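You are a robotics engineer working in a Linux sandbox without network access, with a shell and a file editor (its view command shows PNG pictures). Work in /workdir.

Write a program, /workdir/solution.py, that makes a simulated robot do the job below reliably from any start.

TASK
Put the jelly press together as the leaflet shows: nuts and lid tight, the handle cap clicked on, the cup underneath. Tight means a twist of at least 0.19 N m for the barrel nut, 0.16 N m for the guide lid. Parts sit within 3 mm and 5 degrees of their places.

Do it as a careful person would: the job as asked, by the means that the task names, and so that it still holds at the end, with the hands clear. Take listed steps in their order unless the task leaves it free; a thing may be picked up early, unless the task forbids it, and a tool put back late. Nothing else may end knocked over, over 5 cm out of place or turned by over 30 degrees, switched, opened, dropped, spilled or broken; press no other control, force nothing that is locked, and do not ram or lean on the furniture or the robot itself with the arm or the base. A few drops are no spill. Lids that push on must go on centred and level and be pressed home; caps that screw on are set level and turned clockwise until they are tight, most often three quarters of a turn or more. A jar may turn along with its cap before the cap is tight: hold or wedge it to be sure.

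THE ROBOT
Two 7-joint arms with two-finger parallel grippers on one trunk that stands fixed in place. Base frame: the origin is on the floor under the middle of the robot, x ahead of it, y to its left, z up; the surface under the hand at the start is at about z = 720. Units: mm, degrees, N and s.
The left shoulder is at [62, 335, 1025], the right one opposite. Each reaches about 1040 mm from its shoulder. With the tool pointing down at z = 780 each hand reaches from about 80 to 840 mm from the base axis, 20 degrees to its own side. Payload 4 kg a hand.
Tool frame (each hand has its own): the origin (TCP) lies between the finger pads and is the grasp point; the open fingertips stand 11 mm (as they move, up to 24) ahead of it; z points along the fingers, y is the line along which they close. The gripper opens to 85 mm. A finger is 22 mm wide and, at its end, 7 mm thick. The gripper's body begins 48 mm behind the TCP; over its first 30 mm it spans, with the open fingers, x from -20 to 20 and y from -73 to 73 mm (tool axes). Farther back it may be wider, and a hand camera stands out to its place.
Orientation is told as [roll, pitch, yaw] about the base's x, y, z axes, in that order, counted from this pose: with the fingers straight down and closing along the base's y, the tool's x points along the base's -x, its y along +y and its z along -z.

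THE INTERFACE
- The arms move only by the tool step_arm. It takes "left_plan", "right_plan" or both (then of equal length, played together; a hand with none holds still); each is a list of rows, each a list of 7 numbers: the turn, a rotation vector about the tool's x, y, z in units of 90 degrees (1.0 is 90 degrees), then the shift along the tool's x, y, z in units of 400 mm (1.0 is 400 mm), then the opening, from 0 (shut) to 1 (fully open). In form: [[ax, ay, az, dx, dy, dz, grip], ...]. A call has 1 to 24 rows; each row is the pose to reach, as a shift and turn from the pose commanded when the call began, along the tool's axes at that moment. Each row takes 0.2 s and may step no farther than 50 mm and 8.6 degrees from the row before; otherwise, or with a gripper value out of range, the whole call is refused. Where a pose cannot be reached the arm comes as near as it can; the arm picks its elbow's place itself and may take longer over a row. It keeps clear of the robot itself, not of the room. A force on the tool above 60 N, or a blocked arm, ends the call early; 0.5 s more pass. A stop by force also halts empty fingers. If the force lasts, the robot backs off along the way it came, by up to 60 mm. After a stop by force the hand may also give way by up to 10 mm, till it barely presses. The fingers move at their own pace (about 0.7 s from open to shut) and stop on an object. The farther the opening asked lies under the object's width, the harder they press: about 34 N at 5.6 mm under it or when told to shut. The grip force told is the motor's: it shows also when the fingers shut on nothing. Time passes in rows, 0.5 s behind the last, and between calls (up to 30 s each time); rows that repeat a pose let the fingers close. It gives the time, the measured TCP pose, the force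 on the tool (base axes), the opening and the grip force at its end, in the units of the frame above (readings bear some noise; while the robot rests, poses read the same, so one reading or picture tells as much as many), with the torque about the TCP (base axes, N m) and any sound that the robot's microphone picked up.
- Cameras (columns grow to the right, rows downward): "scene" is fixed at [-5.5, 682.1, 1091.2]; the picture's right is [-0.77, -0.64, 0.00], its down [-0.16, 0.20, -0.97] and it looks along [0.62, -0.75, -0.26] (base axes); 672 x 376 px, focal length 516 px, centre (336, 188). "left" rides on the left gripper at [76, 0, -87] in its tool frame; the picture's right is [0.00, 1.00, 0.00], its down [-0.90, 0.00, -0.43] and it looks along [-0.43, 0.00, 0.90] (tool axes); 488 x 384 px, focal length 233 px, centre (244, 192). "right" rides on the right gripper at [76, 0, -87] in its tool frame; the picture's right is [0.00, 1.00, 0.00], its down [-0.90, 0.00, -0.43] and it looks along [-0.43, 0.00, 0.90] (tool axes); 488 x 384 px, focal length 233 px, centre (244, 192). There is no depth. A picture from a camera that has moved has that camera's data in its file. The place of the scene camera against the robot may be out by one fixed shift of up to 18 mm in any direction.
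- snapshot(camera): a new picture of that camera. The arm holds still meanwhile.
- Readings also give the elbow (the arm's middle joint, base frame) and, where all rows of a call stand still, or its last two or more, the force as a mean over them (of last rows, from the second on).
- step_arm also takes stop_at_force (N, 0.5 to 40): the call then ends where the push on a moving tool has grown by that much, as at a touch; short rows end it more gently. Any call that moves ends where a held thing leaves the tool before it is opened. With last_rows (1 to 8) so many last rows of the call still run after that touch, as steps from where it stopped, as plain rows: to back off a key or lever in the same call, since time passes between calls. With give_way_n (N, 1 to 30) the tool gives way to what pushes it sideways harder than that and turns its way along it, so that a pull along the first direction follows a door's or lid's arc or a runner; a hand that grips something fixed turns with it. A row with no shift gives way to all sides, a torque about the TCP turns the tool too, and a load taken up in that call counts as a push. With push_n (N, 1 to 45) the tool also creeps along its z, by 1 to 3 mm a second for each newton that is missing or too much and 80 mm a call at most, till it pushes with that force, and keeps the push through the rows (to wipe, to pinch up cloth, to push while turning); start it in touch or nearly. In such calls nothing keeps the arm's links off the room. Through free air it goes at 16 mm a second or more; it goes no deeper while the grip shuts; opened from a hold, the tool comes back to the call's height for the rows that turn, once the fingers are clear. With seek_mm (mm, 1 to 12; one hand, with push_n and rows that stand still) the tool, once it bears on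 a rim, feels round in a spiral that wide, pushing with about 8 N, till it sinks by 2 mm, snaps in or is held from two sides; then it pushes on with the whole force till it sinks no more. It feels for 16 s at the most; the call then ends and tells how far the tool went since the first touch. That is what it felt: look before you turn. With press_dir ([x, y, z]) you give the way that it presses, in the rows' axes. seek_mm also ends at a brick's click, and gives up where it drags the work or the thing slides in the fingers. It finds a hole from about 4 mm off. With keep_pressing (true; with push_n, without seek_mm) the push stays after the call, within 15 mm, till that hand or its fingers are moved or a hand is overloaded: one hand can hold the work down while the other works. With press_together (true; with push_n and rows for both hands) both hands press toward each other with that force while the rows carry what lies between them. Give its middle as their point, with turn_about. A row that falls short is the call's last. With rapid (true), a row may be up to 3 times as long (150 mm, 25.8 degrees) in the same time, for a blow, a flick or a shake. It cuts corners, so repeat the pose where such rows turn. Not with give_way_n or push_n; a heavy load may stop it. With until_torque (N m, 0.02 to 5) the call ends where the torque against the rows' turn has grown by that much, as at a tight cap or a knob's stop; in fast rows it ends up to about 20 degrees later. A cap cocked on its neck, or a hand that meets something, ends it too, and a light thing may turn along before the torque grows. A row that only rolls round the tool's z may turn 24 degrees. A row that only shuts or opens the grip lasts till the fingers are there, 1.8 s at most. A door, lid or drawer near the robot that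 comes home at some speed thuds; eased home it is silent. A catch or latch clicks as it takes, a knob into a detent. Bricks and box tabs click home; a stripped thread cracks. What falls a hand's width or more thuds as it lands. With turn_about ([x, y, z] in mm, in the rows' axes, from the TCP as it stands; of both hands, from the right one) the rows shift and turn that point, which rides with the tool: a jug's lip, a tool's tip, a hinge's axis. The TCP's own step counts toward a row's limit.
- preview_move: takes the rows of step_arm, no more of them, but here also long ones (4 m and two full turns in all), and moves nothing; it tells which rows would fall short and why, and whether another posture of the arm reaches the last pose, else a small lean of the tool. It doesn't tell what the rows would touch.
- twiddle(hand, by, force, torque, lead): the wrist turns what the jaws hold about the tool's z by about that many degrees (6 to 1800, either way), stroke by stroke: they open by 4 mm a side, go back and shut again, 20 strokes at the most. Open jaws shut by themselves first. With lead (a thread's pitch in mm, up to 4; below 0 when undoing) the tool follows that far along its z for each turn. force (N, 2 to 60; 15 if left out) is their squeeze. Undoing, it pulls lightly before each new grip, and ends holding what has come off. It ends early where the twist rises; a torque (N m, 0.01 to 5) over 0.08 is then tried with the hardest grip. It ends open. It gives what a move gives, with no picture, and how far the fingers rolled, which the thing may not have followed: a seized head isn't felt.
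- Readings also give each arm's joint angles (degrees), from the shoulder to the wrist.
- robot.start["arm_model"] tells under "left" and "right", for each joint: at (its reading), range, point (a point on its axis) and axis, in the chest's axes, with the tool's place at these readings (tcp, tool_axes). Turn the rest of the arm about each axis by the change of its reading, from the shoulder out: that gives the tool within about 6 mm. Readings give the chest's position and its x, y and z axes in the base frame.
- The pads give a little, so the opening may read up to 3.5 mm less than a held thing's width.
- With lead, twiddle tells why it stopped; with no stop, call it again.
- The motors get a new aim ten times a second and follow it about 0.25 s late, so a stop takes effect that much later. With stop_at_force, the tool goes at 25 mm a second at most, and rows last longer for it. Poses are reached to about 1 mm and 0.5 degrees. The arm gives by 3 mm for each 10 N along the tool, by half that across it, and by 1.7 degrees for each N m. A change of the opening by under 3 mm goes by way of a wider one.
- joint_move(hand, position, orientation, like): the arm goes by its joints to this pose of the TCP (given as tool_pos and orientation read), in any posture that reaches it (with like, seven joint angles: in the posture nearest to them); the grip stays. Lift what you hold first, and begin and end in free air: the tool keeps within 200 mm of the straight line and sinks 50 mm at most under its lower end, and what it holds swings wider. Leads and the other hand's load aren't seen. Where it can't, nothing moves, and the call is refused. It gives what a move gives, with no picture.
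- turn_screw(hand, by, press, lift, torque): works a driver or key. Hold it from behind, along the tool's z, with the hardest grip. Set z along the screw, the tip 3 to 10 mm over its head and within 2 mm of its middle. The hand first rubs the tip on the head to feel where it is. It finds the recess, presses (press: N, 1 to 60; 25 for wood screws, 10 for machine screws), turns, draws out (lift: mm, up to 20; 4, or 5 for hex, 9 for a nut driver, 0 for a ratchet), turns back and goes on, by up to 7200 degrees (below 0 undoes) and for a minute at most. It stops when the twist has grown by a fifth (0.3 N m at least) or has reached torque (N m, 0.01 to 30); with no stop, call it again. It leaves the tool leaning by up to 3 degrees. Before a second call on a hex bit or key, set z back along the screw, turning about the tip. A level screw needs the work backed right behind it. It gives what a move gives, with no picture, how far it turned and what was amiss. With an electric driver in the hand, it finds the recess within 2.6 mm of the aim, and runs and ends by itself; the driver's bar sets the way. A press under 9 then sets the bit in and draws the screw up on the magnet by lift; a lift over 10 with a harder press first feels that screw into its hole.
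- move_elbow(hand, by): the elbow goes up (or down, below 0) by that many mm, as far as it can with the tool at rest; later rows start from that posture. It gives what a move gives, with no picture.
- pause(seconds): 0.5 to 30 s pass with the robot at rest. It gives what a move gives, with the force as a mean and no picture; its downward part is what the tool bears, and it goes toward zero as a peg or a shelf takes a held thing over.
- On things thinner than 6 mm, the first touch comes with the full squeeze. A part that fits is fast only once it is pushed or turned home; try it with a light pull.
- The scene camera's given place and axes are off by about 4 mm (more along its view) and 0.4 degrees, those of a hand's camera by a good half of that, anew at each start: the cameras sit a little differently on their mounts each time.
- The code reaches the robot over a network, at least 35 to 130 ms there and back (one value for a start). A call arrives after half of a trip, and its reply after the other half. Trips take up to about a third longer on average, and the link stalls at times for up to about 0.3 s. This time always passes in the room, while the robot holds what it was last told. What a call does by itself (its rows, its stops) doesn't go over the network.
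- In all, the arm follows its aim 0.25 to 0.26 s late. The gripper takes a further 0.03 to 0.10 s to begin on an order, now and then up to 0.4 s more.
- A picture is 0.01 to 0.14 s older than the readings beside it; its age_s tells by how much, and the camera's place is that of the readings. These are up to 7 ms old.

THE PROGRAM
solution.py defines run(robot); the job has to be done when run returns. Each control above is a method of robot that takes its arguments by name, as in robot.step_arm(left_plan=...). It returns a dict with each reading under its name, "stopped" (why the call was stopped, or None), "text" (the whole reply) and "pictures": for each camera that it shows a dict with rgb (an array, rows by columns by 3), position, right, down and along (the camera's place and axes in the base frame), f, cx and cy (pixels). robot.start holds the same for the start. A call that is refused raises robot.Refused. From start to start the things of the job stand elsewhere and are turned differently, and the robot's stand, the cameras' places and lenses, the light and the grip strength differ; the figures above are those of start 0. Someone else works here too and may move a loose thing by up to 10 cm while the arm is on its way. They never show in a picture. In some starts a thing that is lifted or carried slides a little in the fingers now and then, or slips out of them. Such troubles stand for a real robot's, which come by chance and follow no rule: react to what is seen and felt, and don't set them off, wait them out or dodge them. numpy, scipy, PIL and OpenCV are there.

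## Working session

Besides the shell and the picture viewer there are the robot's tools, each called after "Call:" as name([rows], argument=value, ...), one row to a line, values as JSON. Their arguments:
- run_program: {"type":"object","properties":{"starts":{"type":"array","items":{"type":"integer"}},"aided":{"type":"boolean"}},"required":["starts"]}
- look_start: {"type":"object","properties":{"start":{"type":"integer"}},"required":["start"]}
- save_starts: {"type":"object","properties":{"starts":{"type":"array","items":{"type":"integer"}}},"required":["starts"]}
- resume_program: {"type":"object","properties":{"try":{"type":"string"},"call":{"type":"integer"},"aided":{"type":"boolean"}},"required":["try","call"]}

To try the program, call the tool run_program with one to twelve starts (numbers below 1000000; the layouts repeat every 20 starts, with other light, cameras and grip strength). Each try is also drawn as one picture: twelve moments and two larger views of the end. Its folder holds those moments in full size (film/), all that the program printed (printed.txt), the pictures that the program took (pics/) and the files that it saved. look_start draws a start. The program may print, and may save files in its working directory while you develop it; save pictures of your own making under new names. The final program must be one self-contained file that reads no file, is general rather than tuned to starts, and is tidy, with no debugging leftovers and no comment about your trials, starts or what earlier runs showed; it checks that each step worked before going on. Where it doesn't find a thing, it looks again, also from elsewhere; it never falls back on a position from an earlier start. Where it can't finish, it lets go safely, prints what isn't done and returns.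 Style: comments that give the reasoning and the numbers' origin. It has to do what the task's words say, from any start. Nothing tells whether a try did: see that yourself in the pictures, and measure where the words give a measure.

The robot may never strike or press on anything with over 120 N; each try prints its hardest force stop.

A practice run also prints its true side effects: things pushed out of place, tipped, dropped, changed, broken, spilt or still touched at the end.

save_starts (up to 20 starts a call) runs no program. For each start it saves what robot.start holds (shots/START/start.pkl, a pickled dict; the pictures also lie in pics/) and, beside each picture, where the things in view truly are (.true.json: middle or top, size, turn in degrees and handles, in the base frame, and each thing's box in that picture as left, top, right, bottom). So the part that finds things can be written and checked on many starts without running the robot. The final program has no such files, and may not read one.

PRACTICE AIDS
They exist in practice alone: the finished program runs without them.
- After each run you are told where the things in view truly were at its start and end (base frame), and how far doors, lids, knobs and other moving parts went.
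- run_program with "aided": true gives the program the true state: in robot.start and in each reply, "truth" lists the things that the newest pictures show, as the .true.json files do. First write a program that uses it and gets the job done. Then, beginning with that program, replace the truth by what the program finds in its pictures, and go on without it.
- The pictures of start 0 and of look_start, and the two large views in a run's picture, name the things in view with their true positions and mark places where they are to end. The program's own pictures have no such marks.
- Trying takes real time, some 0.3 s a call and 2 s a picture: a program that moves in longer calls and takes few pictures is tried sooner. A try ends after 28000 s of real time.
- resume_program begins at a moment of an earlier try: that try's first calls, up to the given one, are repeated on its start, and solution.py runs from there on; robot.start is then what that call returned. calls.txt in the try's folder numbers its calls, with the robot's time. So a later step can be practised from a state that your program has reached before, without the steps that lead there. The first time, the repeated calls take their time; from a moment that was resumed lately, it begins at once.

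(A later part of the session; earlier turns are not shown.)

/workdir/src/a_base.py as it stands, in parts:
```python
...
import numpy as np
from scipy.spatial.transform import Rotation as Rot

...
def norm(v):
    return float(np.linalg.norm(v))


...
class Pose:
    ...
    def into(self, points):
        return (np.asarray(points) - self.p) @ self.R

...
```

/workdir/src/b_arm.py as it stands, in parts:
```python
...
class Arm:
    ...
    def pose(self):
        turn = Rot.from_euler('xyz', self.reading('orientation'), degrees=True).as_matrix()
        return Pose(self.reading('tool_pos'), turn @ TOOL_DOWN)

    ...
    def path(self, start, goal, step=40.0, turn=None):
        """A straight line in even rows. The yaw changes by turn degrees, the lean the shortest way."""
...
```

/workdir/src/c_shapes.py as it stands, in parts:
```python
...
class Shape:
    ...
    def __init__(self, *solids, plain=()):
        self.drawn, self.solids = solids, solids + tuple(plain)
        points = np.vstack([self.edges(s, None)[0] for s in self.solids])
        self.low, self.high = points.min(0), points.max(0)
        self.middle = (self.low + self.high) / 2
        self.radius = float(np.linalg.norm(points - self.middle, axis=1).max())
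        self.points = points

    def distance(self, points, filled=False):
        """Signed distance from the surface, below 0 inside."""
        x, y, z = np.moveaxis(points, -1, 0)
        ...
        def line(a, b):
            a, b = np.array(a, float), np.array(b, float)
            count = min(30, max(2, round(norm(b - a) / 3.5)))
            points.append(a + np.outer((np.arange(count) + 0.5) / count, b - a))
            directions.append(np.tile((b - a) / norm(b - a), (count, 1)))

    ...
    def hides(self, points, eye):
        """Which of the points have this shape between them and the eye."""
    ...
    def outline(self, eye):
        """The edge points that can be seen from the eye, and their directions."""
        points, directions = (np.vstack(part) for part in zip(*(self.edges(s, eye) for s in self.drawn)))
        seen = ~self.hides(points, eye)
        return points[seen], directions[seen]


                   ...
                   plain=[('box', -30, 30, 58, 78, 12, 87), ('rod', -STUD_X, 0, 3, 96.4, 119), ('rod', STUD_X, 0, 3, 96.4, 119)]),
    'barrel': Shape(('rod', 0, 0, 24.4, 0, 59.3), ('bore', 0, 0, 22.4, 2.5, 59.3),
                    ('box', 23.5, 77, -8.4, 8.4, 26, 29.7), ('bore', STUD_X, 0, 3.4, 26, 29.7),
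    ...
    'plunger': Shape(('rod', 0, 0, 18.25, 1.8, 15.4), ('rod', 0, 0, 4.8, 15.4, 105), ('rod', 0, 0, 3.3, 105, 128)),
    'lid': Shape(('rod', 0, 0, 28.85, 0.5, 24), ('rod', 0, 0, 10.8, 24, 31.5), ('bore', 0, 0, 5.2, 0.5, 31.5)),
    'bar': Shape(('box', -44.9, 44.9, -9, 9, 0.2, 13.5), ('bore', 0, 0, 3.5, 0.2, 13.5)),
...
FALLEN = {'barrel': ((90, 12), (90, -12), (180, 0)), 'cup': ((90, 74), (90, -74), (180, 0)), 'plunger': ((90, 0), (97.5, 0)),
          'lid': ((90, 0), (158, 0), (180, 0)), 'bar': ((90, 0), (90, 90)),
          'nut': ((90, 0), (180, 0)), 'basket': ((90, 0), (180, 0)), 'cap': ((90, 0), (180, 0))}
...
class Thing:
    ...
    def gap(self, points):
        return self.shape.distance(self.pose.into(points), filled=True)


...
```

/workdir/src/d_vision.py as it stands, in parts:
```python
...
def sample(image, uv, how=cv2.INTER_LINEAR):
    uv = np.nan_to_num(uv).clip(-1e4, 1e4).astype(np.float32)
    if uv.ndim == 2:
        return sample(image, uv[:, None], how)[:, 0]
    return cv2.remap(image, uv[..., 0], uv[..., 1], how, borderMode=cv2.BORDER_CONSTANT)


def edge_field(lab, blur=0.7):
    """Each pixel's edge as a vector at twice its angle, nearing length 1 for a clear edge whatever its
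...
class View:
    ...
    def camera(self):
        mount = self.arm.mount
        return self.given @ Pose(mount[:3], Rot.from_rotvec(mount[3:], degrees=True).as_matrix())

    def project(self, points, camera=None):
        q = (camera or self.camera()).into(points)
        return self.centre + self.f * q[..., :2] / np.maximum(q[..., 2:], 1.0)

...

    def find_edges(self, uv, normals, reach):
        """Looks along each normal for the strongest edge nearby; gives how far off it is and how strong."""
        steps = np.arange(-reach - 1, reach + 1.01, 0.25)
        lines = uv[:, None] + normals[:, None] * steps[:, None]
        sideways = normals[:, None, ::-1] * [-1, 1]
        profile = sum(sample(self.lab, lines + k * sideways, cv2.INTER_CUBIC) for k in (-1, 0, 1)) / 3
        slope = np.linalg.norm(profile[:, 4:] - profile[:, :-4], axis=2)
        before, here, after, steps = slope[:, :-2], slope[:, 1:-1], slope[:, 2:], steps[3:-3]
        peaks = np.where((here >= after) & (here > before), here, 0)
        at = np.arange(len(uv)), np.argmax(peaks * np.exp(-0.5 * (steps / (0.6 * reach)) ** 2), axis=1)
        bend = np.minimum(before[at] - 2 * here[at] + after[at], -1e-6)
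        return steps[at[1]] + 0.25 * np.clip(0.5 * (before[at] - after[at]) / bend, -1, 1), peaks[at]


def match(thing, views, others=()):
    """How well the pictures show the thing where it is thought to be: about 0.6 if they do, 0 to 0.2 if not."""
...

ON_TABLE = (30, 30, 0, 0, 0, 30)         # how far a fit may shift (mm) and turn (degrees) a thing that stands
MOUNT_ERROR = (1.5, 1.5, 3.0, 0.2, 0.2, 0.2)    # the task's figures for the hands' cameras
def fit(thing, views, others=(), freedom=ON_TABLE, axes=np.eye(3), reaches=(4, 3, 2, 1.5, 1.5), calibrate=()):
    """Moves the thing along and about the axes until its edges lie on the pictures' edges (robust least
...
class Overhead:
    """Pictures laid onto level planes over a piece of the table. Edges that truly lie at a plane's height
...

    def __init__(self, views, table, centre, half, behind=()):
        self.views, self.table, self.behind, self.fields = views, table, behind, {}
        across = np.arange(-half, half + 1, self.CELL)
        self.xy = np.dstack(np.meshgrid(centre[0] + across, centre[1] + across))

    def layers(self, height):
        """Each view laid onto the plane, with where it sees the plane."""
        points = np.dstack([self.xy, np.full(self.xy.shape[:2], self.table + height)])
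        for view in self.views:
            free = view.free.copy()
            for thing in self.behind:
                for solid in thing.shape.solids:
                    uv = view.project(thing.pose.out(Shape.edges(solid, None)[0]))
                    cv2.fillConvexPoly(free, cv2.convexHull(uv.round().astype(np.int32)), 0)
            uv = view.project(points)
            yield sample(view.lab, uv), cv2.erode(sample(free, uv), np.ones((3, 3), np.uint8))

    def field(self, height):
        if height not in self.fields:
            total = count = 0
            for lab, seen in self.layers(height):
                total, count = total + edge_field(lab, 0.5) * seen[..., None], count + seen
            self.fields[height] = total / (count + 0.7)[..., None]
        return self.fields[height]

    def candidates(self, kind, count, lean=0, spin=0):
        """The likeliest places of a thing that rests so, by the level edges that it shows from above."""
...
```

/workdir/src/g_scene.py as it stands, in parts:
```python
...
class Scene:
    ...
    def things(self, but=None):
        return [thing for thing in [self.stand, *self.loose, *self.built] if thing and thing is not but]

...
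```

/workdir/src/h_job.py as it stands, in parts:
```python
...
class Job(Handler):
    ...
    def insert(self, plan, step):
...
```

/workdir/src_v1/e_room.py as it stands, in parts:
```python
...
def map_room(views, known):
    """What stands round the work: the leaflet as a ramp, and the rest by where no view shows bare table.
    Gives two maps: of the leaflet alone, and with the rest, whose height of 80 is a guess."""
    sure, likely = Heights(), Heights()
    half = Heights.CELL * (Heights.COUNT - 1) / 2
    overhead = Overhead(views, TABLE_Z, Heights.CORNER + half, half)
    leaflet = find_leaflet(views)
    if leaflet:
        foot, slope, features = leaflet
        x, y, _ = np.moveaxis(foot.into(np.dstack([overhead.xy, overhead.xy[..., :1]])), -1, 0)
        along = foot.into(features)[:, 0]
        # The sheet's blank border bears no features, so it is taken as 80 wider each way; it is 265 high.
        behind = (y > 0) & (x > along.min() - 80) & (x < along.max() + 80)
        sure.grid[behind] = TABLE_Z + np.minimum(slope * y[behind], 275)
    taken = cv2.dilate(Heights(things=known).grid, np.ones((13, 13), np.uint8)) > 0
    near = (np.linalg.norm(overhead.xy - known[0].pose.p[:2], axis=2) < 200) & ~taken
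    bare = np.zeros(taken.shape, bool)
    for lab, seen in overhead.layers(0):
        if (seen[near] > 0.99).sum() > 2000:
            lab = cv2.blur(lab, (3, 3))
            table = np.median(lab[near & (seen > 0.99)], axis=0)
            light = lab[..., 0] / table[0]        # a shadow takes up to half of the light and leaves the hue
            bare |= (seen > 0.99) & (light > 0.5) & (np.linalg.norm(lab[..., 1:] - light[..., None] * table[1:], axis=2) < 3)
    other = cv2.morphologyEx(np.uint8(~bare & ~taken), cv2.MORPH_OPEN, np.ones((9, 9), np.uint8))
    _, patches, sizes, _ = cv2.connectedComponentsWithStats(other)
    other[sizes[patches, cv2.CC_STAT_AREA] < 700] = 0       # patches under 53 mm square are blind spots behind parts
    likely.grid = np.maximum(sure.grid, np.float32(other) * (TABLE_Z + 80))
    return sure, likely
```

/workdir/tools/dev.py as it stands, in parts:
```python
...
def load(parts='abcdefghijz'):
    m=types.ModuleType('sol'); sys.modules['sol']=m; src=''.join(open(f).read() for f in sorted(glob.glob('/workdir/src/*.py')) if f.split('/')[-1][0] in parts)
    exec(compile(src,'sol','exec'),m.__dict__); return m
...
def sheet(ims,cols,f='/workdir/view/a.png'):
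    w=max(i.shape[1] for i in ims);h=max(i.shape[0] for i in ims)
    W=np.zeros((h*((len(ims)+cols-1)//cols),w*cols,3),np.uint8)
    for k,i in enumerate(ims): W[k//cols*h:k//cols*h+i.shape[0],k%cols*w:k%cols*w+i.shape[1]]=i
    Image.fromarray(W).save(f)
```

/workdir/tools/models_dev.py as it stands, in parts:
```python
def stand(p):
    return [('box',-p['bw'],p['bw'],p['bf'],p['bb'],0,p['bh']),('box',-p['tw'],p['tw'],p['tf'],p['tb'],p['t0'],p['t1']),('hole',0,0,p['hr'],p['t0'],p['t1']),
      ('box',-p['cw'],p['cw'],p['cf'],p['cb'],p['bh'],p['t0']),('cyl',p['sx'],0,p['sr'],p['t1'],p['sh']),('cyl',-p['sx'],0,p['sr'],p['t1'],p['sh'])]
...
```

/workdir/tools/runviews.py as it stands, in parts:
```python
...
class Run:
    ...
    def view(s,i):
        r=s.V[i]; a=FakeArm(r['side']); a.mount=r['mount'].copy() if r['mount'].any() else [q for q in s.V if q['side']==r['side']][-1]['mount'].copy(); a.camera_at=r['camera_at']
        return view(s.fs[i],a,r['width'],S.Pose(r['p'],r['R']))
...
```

```bash
cd /workdir; for d in runs/021_start*; do grep -h 'DROP\|LIES\|TROUBLE' $d/log.txt | awk -v d=${d##*start} '/DROP/{p=$0;next} /LIES/{print d, p, "->", $0; next} {print d,$0}' | sed 's/array//g; s/  */ /g; s/[0-9]* DROP //; s/[0-9]* LIES [a-z]*//; s/\.//g' | cut -c1-140; done | sort -k2,2 -s
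```

```text
18 105 TROUBLE the barrel is no longer where it was
3 110 TROUBLE the barrel is no longer where it was
7 308 TROUBLE the bar is no longer where it was
12 373 TROUBLE the cap is no longer where it was
0 444 TROUBLE the bar is no longer where it was
14 449 TROUBLE the bar is no longer where it was
4 566 TROUBLE reaching for the cap: stopped in row 15 (right hand): the force on the tool changed by as much as was asked; the commanded pos
4 600 TROUBLE the cap is no longer where it was
0 bar 8 of 15 from [-11 -61 114] ->  (([ -6, -112, 7]), 180, ([ 0, 14]))
1 bar 15 of 18 from [ -5 -13 244] ->  (([-44, -67, 21]), 153, ([10, 32]))
12 bar 14 of 17 from [ 1 -14 223] ->  (([-65, -94, 16]), 169, ([ 0, 31]))
14 bar 15 of 18 from [ 6 -11 209] ->  (([ 17, -32, 104]), 0, ([ 97, 111]))
18 bar 4 of 17 from [ -8 -137 120] ->  (([ -12, -157, 7]), 0, ([ 0, 14]))
19 bar 3 of 15 from [ 20 -105 120] ->  (([ 27, -129, 7]), 0, ([ 0, 14]))
2 bar 13 of 20 from [-19 -62 149] ->  (([ -11, -113, 7]), 0, ([ 0, 14]))
3 bar 2 of 16 from [ 35 162 53] ->  (([ 40, 190, 7]), 0, ([ 0, 14]))
4 bar 13 of 15 from [ 0 0 209] ->  None
7 bar 10 of 15 from [ -6 -31 160] ->  (([ -32, -139, 9]), 90, ([ 0, 18]))
9 bar 5 of 15 from [ 1 -83 161] ->  (([ 2, -162, 9]), 90, ([ 0, 18]))
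0 barrel 5 of 14 from [-103 20 137] ->  (([-122, 26, 30]), 0, ([ 0, 60]))
14 barrel 6 of 18 from [-115 110 114] ->  (([-132, 122, 30]), 0, ([ 0, 60]))
3 barrel 2 of 14 from [150 67 89] ->  (([165, 72, 30]), 0, ([ 0, 60]))
0 basket 7 of 14 from [-62 -52 113] ->  (([-125, -142, 22]), 90, ([-8, 52]))
1 basket 6 of 12 from [-30 -46 148] ->  (([ -46, -113, 22]), 90, ([-8, 51]))
14 basket 9 of 14 from [-44 -13 136] ->  (([ 591, -88, -698]), 90, ([-725, -672]))
18 basket 8 of 16 from [-74 -71 114] ->  (([-99, -92, 33]), 0, ([ 0, 67]))
2 basket 10 of 16 from [-49 -45 148] ->  (([-64, -62, 47]), 0, ([14, 81]))
3 basket 12 of 20 from [ 78 73 113] ->  (([139, 148, 21]), 90, ([-5, 47]))
4 basket 10 of 16 from [-49 -44 148] ->  None
5 basket 6 of 14 from [ 91 -23 140] ->  (([212, -10, 22]), 90, ([-8, 51]))
1 cap 15 of 17 from [ 0 0 243] ->  (([ 21, -19, 22]), 0, ([14, 29]))
12 cap 7 of 18 from [ -64 -118 93] ->  (([ -80, -172, 8]), 180, ([ 0, 15]))
14 cap 16 of 18 from [ 0 0 209] ->  (([-9, -6, 22]), 0, ([14, 29]))
18 cap 12 of 17 from [-11 31 160] ->  (([-19, 51, 105]), 0, ([ 97, 112]))
19 cap 4 of 17 from [ -15 -125 53] ->  (([ -89, -149, 8]), 0, ([ 0, 15]))
2 cap 2 of 18 from [-38 120 86] ->  (([-33, 124, 8]), 0, ([ 0, 15]))
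3 cap 7 of 17 from [-27 110 114] ->  (([-34, 132, 8]), 0, ([ 0, 15]))
5 cap 10 of 19 from [ 94 -61 114] ->  (([110, -74, 10]), 86, ([-4, 23]))
7 cap 6 of 19 from [139 -51 86] ->  (([156, -56, 8]), 0, ([ 0, 15]))
9 cap 8 of 15 from [-31 -46 218] ->  (([-34, -57, 22]), 0, ([14, 29]))
0 cup 10 of 12 from [ -0 -82 31] ->  (([ -2, -179, 21]), 0, ([ 0, 42]))
1 cup 16 of 20 from [ 36 -68 113] ->  (([ 21, -134, 21]), 0, ([ 0, 42]))
12 cup 5 of 8 from [ 18 -90 113] ->  (([ 46, -137, 21]), 0, ([ 0, 42]))
14 cup 6 of 13 from [ 98 -76 128] ->  (([ 147, -150, 21]), 91, ([-21, 64]))
18 cup 8 of 10 from [ 0 -82 160] ->  (([ 19, -158, 21]), 0, ([ 0, 42]))
19 cup 11 of 15 from [ 32 -80 113] ->  (([ 40, -182, 21]), 90, ([-21, 64]))
2 cup 18 of 37 from [ 167 -190 97] ->  (([ 142, -175, 21]), 0, ([ 0, 42]))
3 cup 16 of 20 from [ 93 20 142] ->  (([ 63, 10, 118]), 0, ([ 97, 139]))
4 cup 23 of 25 from [ -0 -82 113] ->  (([ -7, -149, 21]), 0, ([ 0, 42]))
7 cup 18 of 22 from [ 30 -81 113] ->  (([ 27, -133, 21]), 0, ([ 0, 42]))
9 cup 4 of 9 from [ 62 -112 63] ->  (([ 76, -163, 21]), 0, ([ 0, 42]))
0 lid 4 of 17 from [121 59 114] ->  (([136, 69, 16]), 0, ([ 0, 32]))
1 lid 9 of 26 from [164 75 223] ->  (([165, 83, 16]), 0, ([ 0, 32]))
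14 lid 9 of 17 from [ 69 34 137] ->  (([ 69, 40, 113]), 0, ([ 97, 129]))
18 lid 12 of 19 from [ 51 41 161] ->  (([105, 92, 18]), 167, ([-4, 40]))
3 lid 15 of 17 from [ -0 0 209] ->  (([ 3, 2, 114]), 73, ([ 78, 150]))
4 lid 6 of 18 from [ 88 93 114] ->  None
5 lid 3 of 18 from [-43 138 99] ->  (([-44, 139, 16]), 0, ([ 0, 32]))
9 lid 6 of 16 from [102 27 140] ->  (([113, 14, 16]), 0, ([ 0, 32]))
0 nut 2 of 17 from [ 23 -204 67] ->  (([ 23, -203, 8]), 0, ([ 0, 16]))
0 nut 5 of 13 from [ 43 87 114] ->  (([ 37, 109, 8]), 0, ([ 0, 16]))
14 nut 9 of 12 from [-65 -14 137] ->  (([-62, -62, 22]), 180, ([14, 30]))
14 nut 13 of 15 from [ 65 0 137] ->  (([ 65, 27, 105]), 0, ([ 97, 113]))
3 nut 10 of 13 from [-61 15 137] ->  (([-52, 40, 105]), 0, ([ 97, 113]))
4 nut 6 of 14 from [-31 -91 112] ->  (([ 16, -114, 8]), 180, ([ 0, 16]))
4 nut 3 of 12 from [ 19 -96 109] ->  None
0 plunger 6 of 17 from [-80 102 113] ->  (([-94, 110, 64]), 0, ([ 0, 129]))
1 plunger 9 of 15 from [ 37 48 147] ->  (([ 54, 72, 161]), 0, ([ 97, 226]))
14 plunger 2 of 17 from [ 7 167 77] ->  (([ 7, 165, 64]), 0, ([ 0, 129]))
18 plunger 14 of 16 from [ 0 0 148] ->  (([-5, -2, 78]), 0, ([ 14, 143]))
2 plunger 5 of 14 from [114 -19 139] ->  (([184, 61, 12]), 98, ([-15, 39]))
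3 plunger 5 of 15 from [-106 40 129] ->  (([-230, 17, 1]), 109, ([-43, 46]))
4 plunger 14 of 16 from [ 0 0 148] ->  None
5 plunger 7 of 15 from [ 69 62 114] ->  (([157, 119, 12]), 98, ([-21, 45]))
7 plunger 9 of 14 from [ 43 1 158] ->  (([145, 95, 12]), 98, ([-21, 45]))
```

```bash
cd /workdir && cat > tools/cases.py <<'E'
import sys; sys.path.insert(0,'/workdir/tools')
from runviews import *
def cases(pattern='021_start*'):
    out=[]
    for d in sorted(glob.glob('/workdir/runs/'+pattern)):
        r=Run(d); r.name=d.split('start')[-1]
        for c in pickle.load(open(d+'/cases.pkl','rb')):
            if c['truth'] and c['truth']['centre'][2]>700:
                t=c['truth']; c['run']=r; c['plain']=t['foot_top_z'][0]<722 and (t['tilt']<3 or (c['kind']=='bar' and t['tilt']>177)); c['name']=f"{r.name}{c['kind']}{c['step']}"; out.append(c)
    return out
def crop(v,c,half=55,size=210,ths=(),others=()):
    cam=v.camera(); uv=v.project(np.array(c,float)); r=v.f*half/cam.into(c)[2]; k=size/(2*r)
    im=cv2.warpAffine((255*(v.rgb/255.)**.7).astype('u1'),np.array([[k,0,size/2-k*uv[0]],[0,k,size/2-k*uv[1]]]),(size,size),flags=cv2.INTER_CUBIC)
    for t in ths:
        for p in (v.outline(t,others)[1]-uv)*k+size/2: cv2.circle(im,(int(round(p[0])),int(round(p[1]))),0 if size<250 else 1,(255,0,255),-1)
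    return np.ascontiguousarray(im[::-1,::-1])
E
cat > /tmp/v.py <<'E'
import sys; sys.path.insert(0,'/workdir/tools')
from cases import *
C=[c for c in cases() if not c['plain'] and c['kind'] in ('basket','cup','lid')]; ims=[]
for c in C:
    print(c['name'],end=' ')
    for i in range(c['views'][1],c['views'][2]): ims.append(crop(c['run'].view(i),c['truth']['centre'],48,170))
sheet(ims,8)
E
python3 /tmp/v.py
```

```text
0basket3 1basket3 14lid5 14cup8 18lid5 19cup8 2basket3 3basket3 3lid5 3cup8 5basket3 
```

View /workdir/view/a.png

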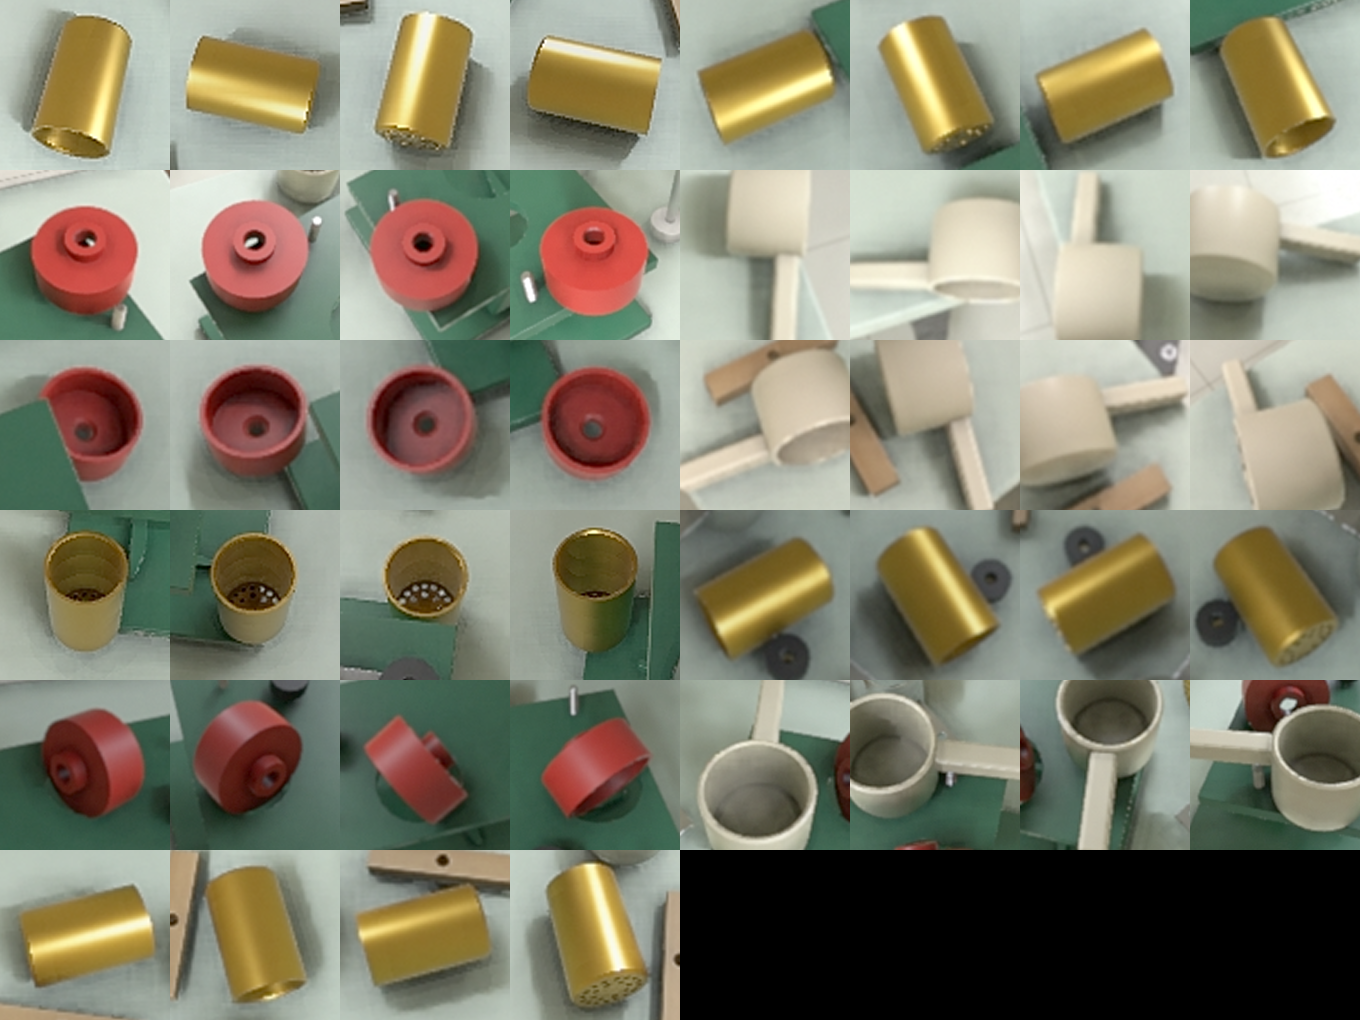

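```bash
cd /workdir && cp -r src src_v2 && cat > /tmp/v.py <<'E'
import sys; sys.path.insert(0,'/workdir/tools')
from cases import *
ims=[]
for n in ('021_start3','021_start14'):
    r=Run(n); st=r.things(13)[0]
    for i in range(4,12):
        v=r.view(i); 
        # base plane laid flat in the stand's frame
        a=np.arange(-100,100,.6); X,Y=np.meshgrid(a,-a); P=st.pose.out(np.dstack([X,Y,0*X+21.5]))
        im=S.sample((255*(v.rgb/255.)**.55).astype('u1'),v.project(P),cv2.INTER_CUBIC)
        if st.pose.into(v.camera().p)[1]<-30:
            for x in range(-80,81,20): cv2.line(im,(int((x+100)/.6),320),(int((x+100)/.6),333),(255,0,255)); cv2.line(im,(0,int((x+100)/.6)),(10,int((x+100)/.6)),(255,0,255))
            ims.append(im)
sheet(ims[:8],4)
E
python3 /tmp/v.py
```

```text
(no output)
```

View /workdir/view/a.png

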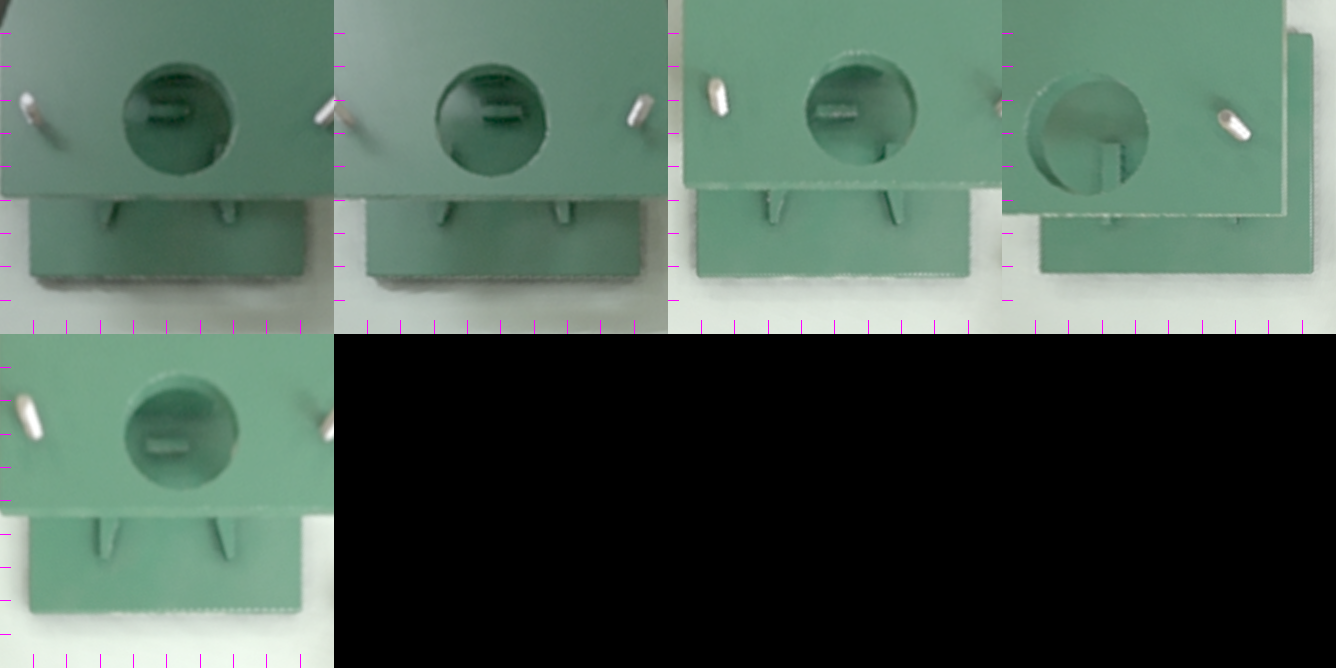

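```bash
cd /workdir && python3 - <<'E'
import sys; sys.path.insert(0,'tools'); from sub import sub
sub('c_shapes.py',
("""        self.points = points
""","""        self.points = points
        inside = np.random.default_rng(0).uniform(self.low, self.high, (3000, 3))
        self.core = inside[self.distance(inside, filled=True) < -1.5][:150]
"""),
("""('bore', 0, 0, 22.4, 2.5, 59.3),""","""('bore', 0, 0, 22.4, 2.5, 59.3), ('bore', 0, 0, 19.5, 0, 2.5),"""),
("""('bore', 0, 0, 5.2, 0.5, 31.5)),""","""('bore', 0, 0, 5.2, 20, 31.5),
                 ('bore', 0, 0, 25.5, 0.5, 20)),"""),
)
sub('d_vision.py',
("""    def find_edges(self""","""    def colours(self, thing, others=()):
        \"\"\"What the picture shows where the thing should be in sight.\"\"\"
        camera, points = self.camera(), thing.pose.out(thing.shape.core)
        uv = self.project(points, camera)
        seen = sample(self.free, uv) > 0.99
        for other in others:
            if other is not thing and seen.any():
                seen[seen] = ~other.shape.hides(other.pose.into(points[seen]), other.pose.into(camera.p))
        return sample(self.lab, uv)[seen]

    def find_edges(self"""),
("""ON_TABLE = (30""","""class Palette:
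    \"\"\"For each kind of part, how much more a colour speaks for it than for anything else in the first pictures.\"\"\"
    BIN, COUNT = np.array([5.0, 1.5, 1.5]), (21, 64, 64)

    def __init__(self, views, things):
        everything = self.spread([view.lab[view.free > 0][::5] for view in views])
        self.share = {}
        for kind in {thing.kind for thing in things}:
            own = self.spread([view.colours(thing, things) for view in views for thing in things if thing.kind == kind])
            self.share[kind] = own / (own + everything + 1e-6)

    def bins(self, lab):
        return tuple(np.moveaxis(np.clip(lab / self.BIN + [0, 32, 32], 0, np.array(self.COUNT) - 1).astype(int), -1, 0))

    def spread(self, samples):
        counts = np.zeros(self.COUNT)
        np.add.at(counts, self.bins(np.vstack(samples)), 1)
        return gaussian_filter(counts / max(1, counts.sum()), 1, mode='nearest')

    def likeness(self, thing, views, others=()):
        \"\"\"Near 1 if the pictures have the thing's colours where it is thought to be, near 0 if not.\"\"\"
        shares = self.share[thing.kind][self.bins(np.vstack([view.colours(thing, others) for view in views]))]
        return float(shares.sum() / (len(shares) + 10))

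    def near(self, kind, view):
        \"\"\"How well each pixel, or one beside it, goes with the kind.\"\"\"
        shares = np.float32(self.share[kind][self.bins(view.lab)])
        return cv2.dilate(cv2.blur(shares, (3, 3)), np.ones((7, 7), np.uint8))


ON_TABLE = (30"""),
("""    def __init__(self, views, table, centre, half, behind=()):
        self.views, self.table, self.behind, self.fields = views, table, behind, {}
""","""    def __init__(self, views, table, centre, half, behind=(), weights=None):
        self.views, self.table, self.behind, self.fields = views, table, behind, {}
        self.weights = weights or [view.free for view in views]
"""),
("""        for view in self.views:
            free = view.free.copy()""","""        for view, weight in zip(self.views, self.weights):
            free = view.free.copy()"""),
("""cv2.erode(sample(free, uv), np.ones((3, 3), np.uint8))""","""cv2.erode(sample(free, uv), np.ones((3, 3), np.uint8)), sample(weight, uv)"""),
("""            for lab, seen in self.layers(height):
                total, count = total + edge_field(lab, 0.5) * seen[..., None], count + seen""",
"""            for lab, seen, weight in self.layers(height):
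                total, count = total + edge_field(lab, 0.5) * (seen * weight)[..., None], count + seen"""),
)
sub('e_room.py',("for lab, seen in overhead.layers(0):","for lab, seen, _ in overhead.layers(0):"))
sub('a_base.py',("from scipy.spatial","from scipy.ndimage import gaussian_filter\nfrom scipy.spatial"))
E
cat > /tmp/v.py <<'E'
import sys; sys.path.insert(0,'/workdir/tools')
from cases import *
C=[c for c in cases() if not c['plain']]; ims=[]; P={}
for c in C[::2]:
    r=c['run']
    if r.name not in P: P[r.name]=S.Palette([r.view(i) for i in range(12)],r.things(12))
    v=r.view(c['views'][1]); p=P[r.name]
    ims+= [cv2.resize(v.rgb,None,fx=.45,fy=.45,interpolation=cv2.INTER_AREA), cv2.resize(np.dstack([(255*p.share[c['kind']][p.bins(v.lab)]).astype('u1')]*3),None,fx=.45,fy=.45,interpolation=cv2.INTER_AREA)]
    cv2.putText(ims[-1],c['name'],(3,12),0,.45,(255,0,0))
sheet(ims,6)
E
python3 /tmp/v.py
```

```text
(no output)
```

View /workdir/view/a.png

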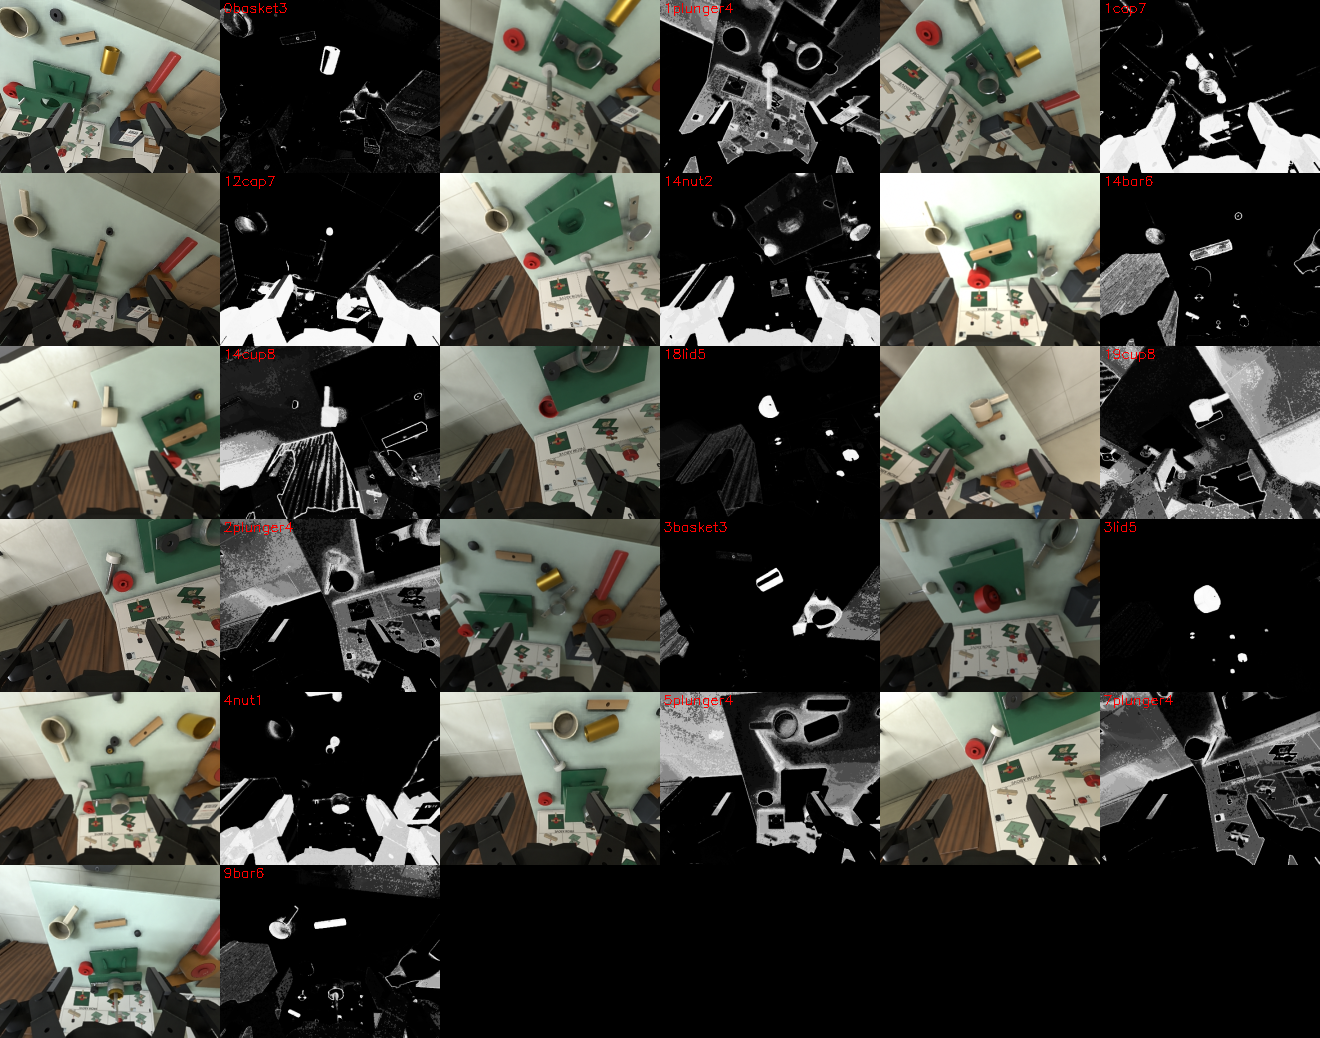

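```bash
cd /workdir && cat > /tmp/e.py <<'E'
import sys; sys.path.insert(0,'/workdir/tools')
from cases import *
from multiprocessing import Pool
cv2.setNumThreads(1)
C=cases(); P={}
def one(k):
    c=C[k]; r=c['run']; kind=c['kind']; t=c['truth']; t0=time.time()
    if r.name not in P: P[r.name]=S.Palette([r.view(i) for i in range(12)],r.things(12))
    p=P[r.name]; i0,i1,i2=c['views']; views=[r.view(i) for i in range(i0,i0+3)]; known=r.things(i0); stand=known[0]
    w=[p.near(kind,v) for v in views]; found=[]
    for level,around,half in ((0,c['spot'],200),(14,stand.pose.p,90),(97,stand.pose.p,90)):
        o=S.Overhead(views,720+level,around,half,weights=w)
        for rest in ((0,0),)+S.FALLEN[kind]:
            for th in o.candidates(kind,2,*rest): th.tag=(level,rest); found.append(th)
    t1=time.time(); out=[]
    for th in found:
        if p.likeness(th,views,known)>.2:
            S.fit(th,views,known,reaches=(4,2.5,1.5))
            pts=th.pose.out(th.shape.points)
            out.append((S.match(th,views,known),p.likeness(th,views,known),min(min(o.gap(pts).min(),th.gap(o.middle)) for o in known),th))
    out.sort(key=lambda o:-o[0]*o[1])
    print(c['name'],'tilt',t['tilt'],'z',t['foot_top_z'][0]-720,'d%.0f'%S.norm((c['spot']-t['centre'])[:2]),'|',' | '.join('%.2f*%.2f g%.0f e%.0f %d/%d'%(m,l,g,S.norm(th.pose.out(OWN[kind])-t['centre']),th.tag[0],th.tag[1][0]) for m,l,g,th in out[:4]),'%.0f+%.0fs'%(t1-t0,time.time()-t1),flush=True)
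    return c['name'],[(m,l,g,th.pose.p,th.pose.R) for m,l,g,th in out[:8]]
if __name__=='__main__':
    ks=[k for k,c in enumerate(C) if not c['plain'] or k%4==0]
    with Pool(2) as pool: pickle.dump(dict(pool.map(one,ks,1)),open('/tmp/cand.pkl','wb'))
E
OMP_NUM_THREADS=1 OPENBLAS_NUM_THREADS=1 timeout 570 python3 /tmp/e.py | sort -k1.2 
```

```text
12bar6 tilt 169 z 0.0 d113 | 0.51*0.93 g-3 e7 0/90 | 0.54*0.83 g-3 e10 0/0 | 0.44*0.86 g3 e8 14/0 | 0.41*0.85 g-3 e14 0/90 3+1s
12cap7 tilt 180 z 0.0 d84 | 0.76*0.94 g98 e1 0/180 | 0.73*0.94 g99 e1 0/0 | 0.35*0.95 g97 e2 0/90 | 0.32*0.68 g-2 e196 97/180 1+0s
12cup8 tilt 0 z 0.0 d72 | 0.71*0.87 g18 e0 0/0 | 0.57*0.87 g18 e1 0/180 | 0.56*0.85 g16 e52 0/0 | 0.48*0.86 g-3 e47 0/180 15+2s
14bar6 tilt 0 z 97.0 d37 | 0.72*0.94 g1 e1 97/0 | 0.44*0.94 g1 e2 97/90 | 0.40*0.83 g1 e15 97/0 | 0.28*0.78 g1 e15 97/90 3+1s
14cap7 tilt 0 z 14.0 d10 | 0.36*0.86 g2 e1 14/180 | 0.34*0.85 g3 e1 14/0 | 0.44*0.56 g-2 e80 0/0 | 0.50*0.49 g-2 e80 0/180 1+0s
14cup8 tilt 91 z -21.0 d114 | 0.56*0.86 g80 e1 0/90 | 0.43*0.81 g79 e2 0/90 | 0.42*0.83 g80 e52 0/90 | 0.26*0.81 g79 e11 0/180 16+0s
14lid5 tilt 0 z 97.0 d29 | 0.78*0.92 g1 e0 97/0 | 0.44*0.91 g1 e3 97/158 | 0.43*0.93 g1 e1 97/180 | 0.21*0.87 g1 e13 97/90 10+1s
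14nut1 tilt 180 z 14.0 d63 | 0.69*0.46 g-4 e238 0/180 | 0.60*0.48 g-2 e236 0/0 | 0.45*0.60 g-5 e168 0/0 | 0.53*0.39 g-2 e167 0/180 2+0s
14nut2 tilt 0 z 97.0 d28 | 0.57*0.93 g1 e0 97/0 | 0.38*0.93 g1 e1 97/180 | 0.59*0.42 g2 e176 14/180 | 0.47*0.45 g2 e174 14/0 2+1s
14plunger4 tilt 0 z 0.0 d12 | 0.61*0.85 g62 e1 0/0 | 0.16*0.81 g164 e175 0/97 | 0.15*0.74 g139 e99 0/97 | 0.17*0.55 g60 e133 0/90 8+1s
18bar6 tilt 0 z 0.0 d48 | 0.71*0.87 g58 e0 0/0 | 0.50*0.88 g58 e2 0/90 | 0.43*0.77 g69 e12 0/0 | 0.32*0.74 g72 e14 0/90 3+0s
18cap7 tilt 0 z 97.0 d43 | 0.50*0.92 g1 e1 97/0 | 0.37*0.91 g1 e1 97/180 | 0.30*0.72 g-1 e69 97/0 | 0.22*0.92 g1 e3 97/90 1+1s
18lid5 tilt 167 z -4.0 d100 | 0.67*0.91 g-3 e4 0/180 | 0.67*0.90 g6 e1 0/158 | 0.49*0.91 g4 e4 0/0 | 0.48*0.83 g4 e10 0/158 10+1s
18plunger4 tilt 0 z 14.0 d6 | 0.45*0.41 g-21 e1 14/0 | 0.19*0.73 g49 e240 0/97 | 0.20*0.71 g45 e236 0/90 | 0.18*0.57 g15 e217 0/97 9+1s
19cap7 tilt 0 z 0.0 d90 | 0.77*0.95 g75 e0 0/0 | 0.70*0.95 g75 e1 0/180 | 0.31*0.95 g74 e5 0/90 | 0.37*0.61 g-2 e238 97/0 1+0s
19cup8 tilt 90 z -21.0 d108 | 0.50*0.92 g62 e1 0/90 | 0.43*0.88 g62 e2 0/90 | 0.35*0.88 g20 e51 0/90 | 0.34*0.88 g13 e51 0/90 15+1s
3bar6 tilt 0 z 0.0 d56 | 0.68*0.92 g43 e1 0/0 | 0.46*0.92 g44 e2 0/90 | 0.40*0.81 g44 e12 0/0 | 0.01*0.34 g72 e42 0/90 3+0s
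2bar6 tilt 0 z 0.0 d76 | 0.67*0.89 g33 e0 0/0 | 0.40*0.90 g33 e2 0/90 | 0.36*0.74 g30 e18 0/0 | 0.26*0.81 g34 e14 0/90 3+1s
1bar6 tilt 153 z 10.0 d80 | 0.53*0.82 g3 e5 14/0 | 0.53*0.81 g2 e9 14/90 | 0.50*0.81 g1 e13 0/90 | 0.47*0.81 g-2 e15 0/0 3+1s
9bar6 tilt 90 z 0.0 d100 | 0.72*0.96 g43 e0 0/90 | 0.54*0.93 g41 e2 0/0 | 0.43*0.77 g33 e18 0/90 | 0.37*0.87 g36 e8 0/0 3+0s
7bar6 tilt 90 z 0.0 d132 | 0.76*0.93 g64 e0 0/90 | 0.62*0.89 g64 e3 0/0 | 0.54*0.84 g63 e14 0/90 | 0.41*0.81 g63 e14 0/0 3+0s
0barrel0 tilt 0 z 0.0 d50 | 0.60*0.86 g13 e0 0/0 | 0.43*0.87 g13 e1 0/180 | 0.11*0.82 g6 e16 0/180 | 0.13*0.68 g-8 e124 0/0 19+2s
2basket3 tilt 0 z 14.0 d57 | 0.75*0.83 g2 e1 14/180 | 0.77*0.80 g4 e1 14/0 | 0.36*0.78 g-2 e14 0/0 | 0.36*0.75 g-2 e14 0/0 3+1s
3basket3 tilt 90 z -5.0 d132 | 0.61*0.87 g-1 e0 0/90 | 0.29*0.81 g0 e18 0/180 | 0.28*0.79 g-2 e18 0/0 | 0.18*0.79 g-7 e10 0/90 3+0s
0basket3 tilt 90 z -8.0 d141 | 0.60*0.54 g24 e2 0/90 | 0.13*0.48 g22 e12 0/0 | 0.13*0.43 g23 e12 0/180 | 0.17*0.29 g4 e27 0/180 3+0s
5basket3 tilt 90 z -8.0 d151 | 0.60*0.84 g10 e1 0/90 | 0.35*0.68 g25 e16 0/90 | 0.09*0.36 g52 e36 0/180 | 0.07*0.29 g53 e36 0/0 3+0s
1basket3 tilt 90 z -8.0 d95 | 0.63*0.57 g15 e1 0/90 | 0.17*0.54 g14 e18 0/180 | 0.25*0.33 g10 e15 0/90 | 0.09*0.29 g9 e31 0/0 3+0s
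1cap7 tilt 0 z 14.0 d29 | 0.34*0.90 g2 e3 14/180 | 0.28*0.90 g3 e3 14/0 | 0.28*0.71 g-2 e15 0/180 | 0.26*0.73 g-1 e120 97/0 1+1s
9cap7 tilt 0 z 14.0 d32 | 0.58*0.94 g3 e0 14/0 | 0.56*0.94 g2 e1 14/180 | 0.46*0.82 g-2 e15 0/180 | 0.37*0.76 g-2 e139 97/180 1+1s
5cap7 tilt 86 z -4.0 d53 | 0.75*0.94 g16 e3 0/0 | 0.71*0.94 g15 e4 0/180 | 0.39*0.95 g15 e3 0/90 | 0.23*0.69 g-2 e129 97/180 1+1s
7cup8 tilt 0 z 0.0 d58 | 0.74*0.86 g15 e1 0/0 | 0.59*0.87 g15 e1 0/180 | 0.57*0.84 g15 e22 0/0 | 0.50*0.85 g15 e23 0/180 13+1s
4cup8 tilt 0 z 0.0 d67 | 0.74*0.85 g-7 e1 0/0 | 0.62*0.86 g-8 e1 0/180 | 0.57*0.84 g-8 e14 0/180 | 0.56*0.84 g-7 e37 0/0 16+1s
9cup8 tilt 0 z 0.0 d90 | 0.68*0.78 g49 e1 0/0 | 0.56*0.79 g49 e2 0/180 | 0.54*0.79 g49 e18 0/0 | 0.48*0.78 g49 e21 0/180 14+1s
3cup8 tilt 0 z 97.0 d59 | 0.71*0.90 g2 e0 97/0 | 0.52*0.86 g2 e40 97/0 | 0.47*0.88 g1 e2 97/180 | 0.48*0.85 g1 e41 97/180 16+1s
3lid5 tilt 73 z 78.0 d4 | 0.25*0.85 g1 e4 97/180 | 0.26*0.81 g1 e2 97/158 | 0.21*0.81 g1 e10 97/0 | 0.20*0.77 g-4 e105 0/158 10+2s
3nut1 tilt 0 z 97.0 d42 | 0.55*0.94 g1 e0 97/0 | 0.41*0.94 g1 e2 97/180 | 0.17*0.91 g1 e7 97/90 | 0.40*0.38 g-6 e141 0/90 3+1s
4nut1 tilt 180 z 0.0 d80 | 0.69*0.66 g-2 e28 0/0 | 0.54*0.74 g-4 e28 0/180 | 0.70*0.28 g4 e1 0/180 | 0.28*0.61 g-8 e143 97/90 2+1s
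0plunger4 tilt 0 z 0.0 d45 | 0.47*0.88 g9 e1 0/0 | 0.13*0.62 g153 e163 0/90 | 0.14*0.43 g152 e158 0/90 | 0.11*0.53 g76 e112 0/97 8+1s
1plunger4 tilt 0 z 97.0 d58 | 0.62*0.78 g2 e1 97/0 | 0.21*0.50 g81 e195 0/97 | 0.13*0.61 g1 e82 97/97 | 0.15*0.40 g77 e195 0/90 8+1s
3plunger4 tilt 109 z -43.0 d151 | 0.33*0.72 g82 e11 0/97 | 0.32*0.72 g81 e19 0/90 | 0.18*0.68 g74 e83 0/0 | 0.12*0.47 g2 e266 14/90 9+1s
2plunger4 tilt 98 z -15.0 d127 | 0.50*0.60 g7 e0 0/97 | 0.36*0.61 g6 e6 0/90 | 0.22*0.40 g-2 e311 0/0 | 0.17*0.49 g33 e103 0/97 8+1s
5plunger4 tilt 98 z -21.0 d136 | 0.13*0.66 g31 e294 0/97 | 0.14*0.48 g42 e288 0/97 | 0.49*0.13 g2 e231 14/90 | 0.10*0.54 g34 e283 0/90 8+1s
7plunger4 tilt 98 z -21.0 d161 | 0.17*0.62 g61 e288 0/90 | 0.18*0.42 g2 e45 0/90 | 0.15*0.39 g-2 e132 97/90 | 0.10*0.54 g62 e221 0/97 8+1s
```

```bash
cd /workdir && cat > /tmp/v.py <<'E'
import sys; sys.path.insert(0,'/workdir/tools')
from cases import *
C={c['name']:c for c in cases()}; ims=[]
for n in ('12cap7','19cap7','5cap7','9cap7','4nut1','14nut1','3nut1','18cap7'):
    c=C[n]
    for i in range(c['views'][1],c['views'][2]): ims.append(crop(c['run'].view(i),c['truth']['centre'],20,150))
for n in ('12bar6','1bar6','3plunger4','7plunger4'):
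    c=C[n]
    for i in range(c['views'][1],c['views'][2]): ims.append(crop(c['run'].view(i),c['truth']['centre'],70,150))
sheet(ims,8)
import itertools
for a in (0,.2,.4,.6,.8):
    d=[]
    for c in C.values():
        r=c['run']; before=r.things(c['views'][0]-1); now=r.things(c['views'][0])
        o=[t for t in before if t.kind==c['kind'] and all(S.norm(t.pose.p-u.pose.p)>3 for u in now if u.kind==t.kind)]
        if o: d.append(S.norm(((1-a)*c['spot']+a*o[0].pose.p-c['truth']['centre'])[:2]))
    print(a,np.percentile(d,[50,80,90,100]).round())
E
python3 /tmp/v.py
```

```text
0 [ 58. 100. 132. 161.]
0.2 [ 37.  83. 107. 136.]
0.4 [ 30.  79.  89. 121.]
0.6 [ 36.  82.  99. 151.]
0.8 [ 56. 104. 119. 217.]
```

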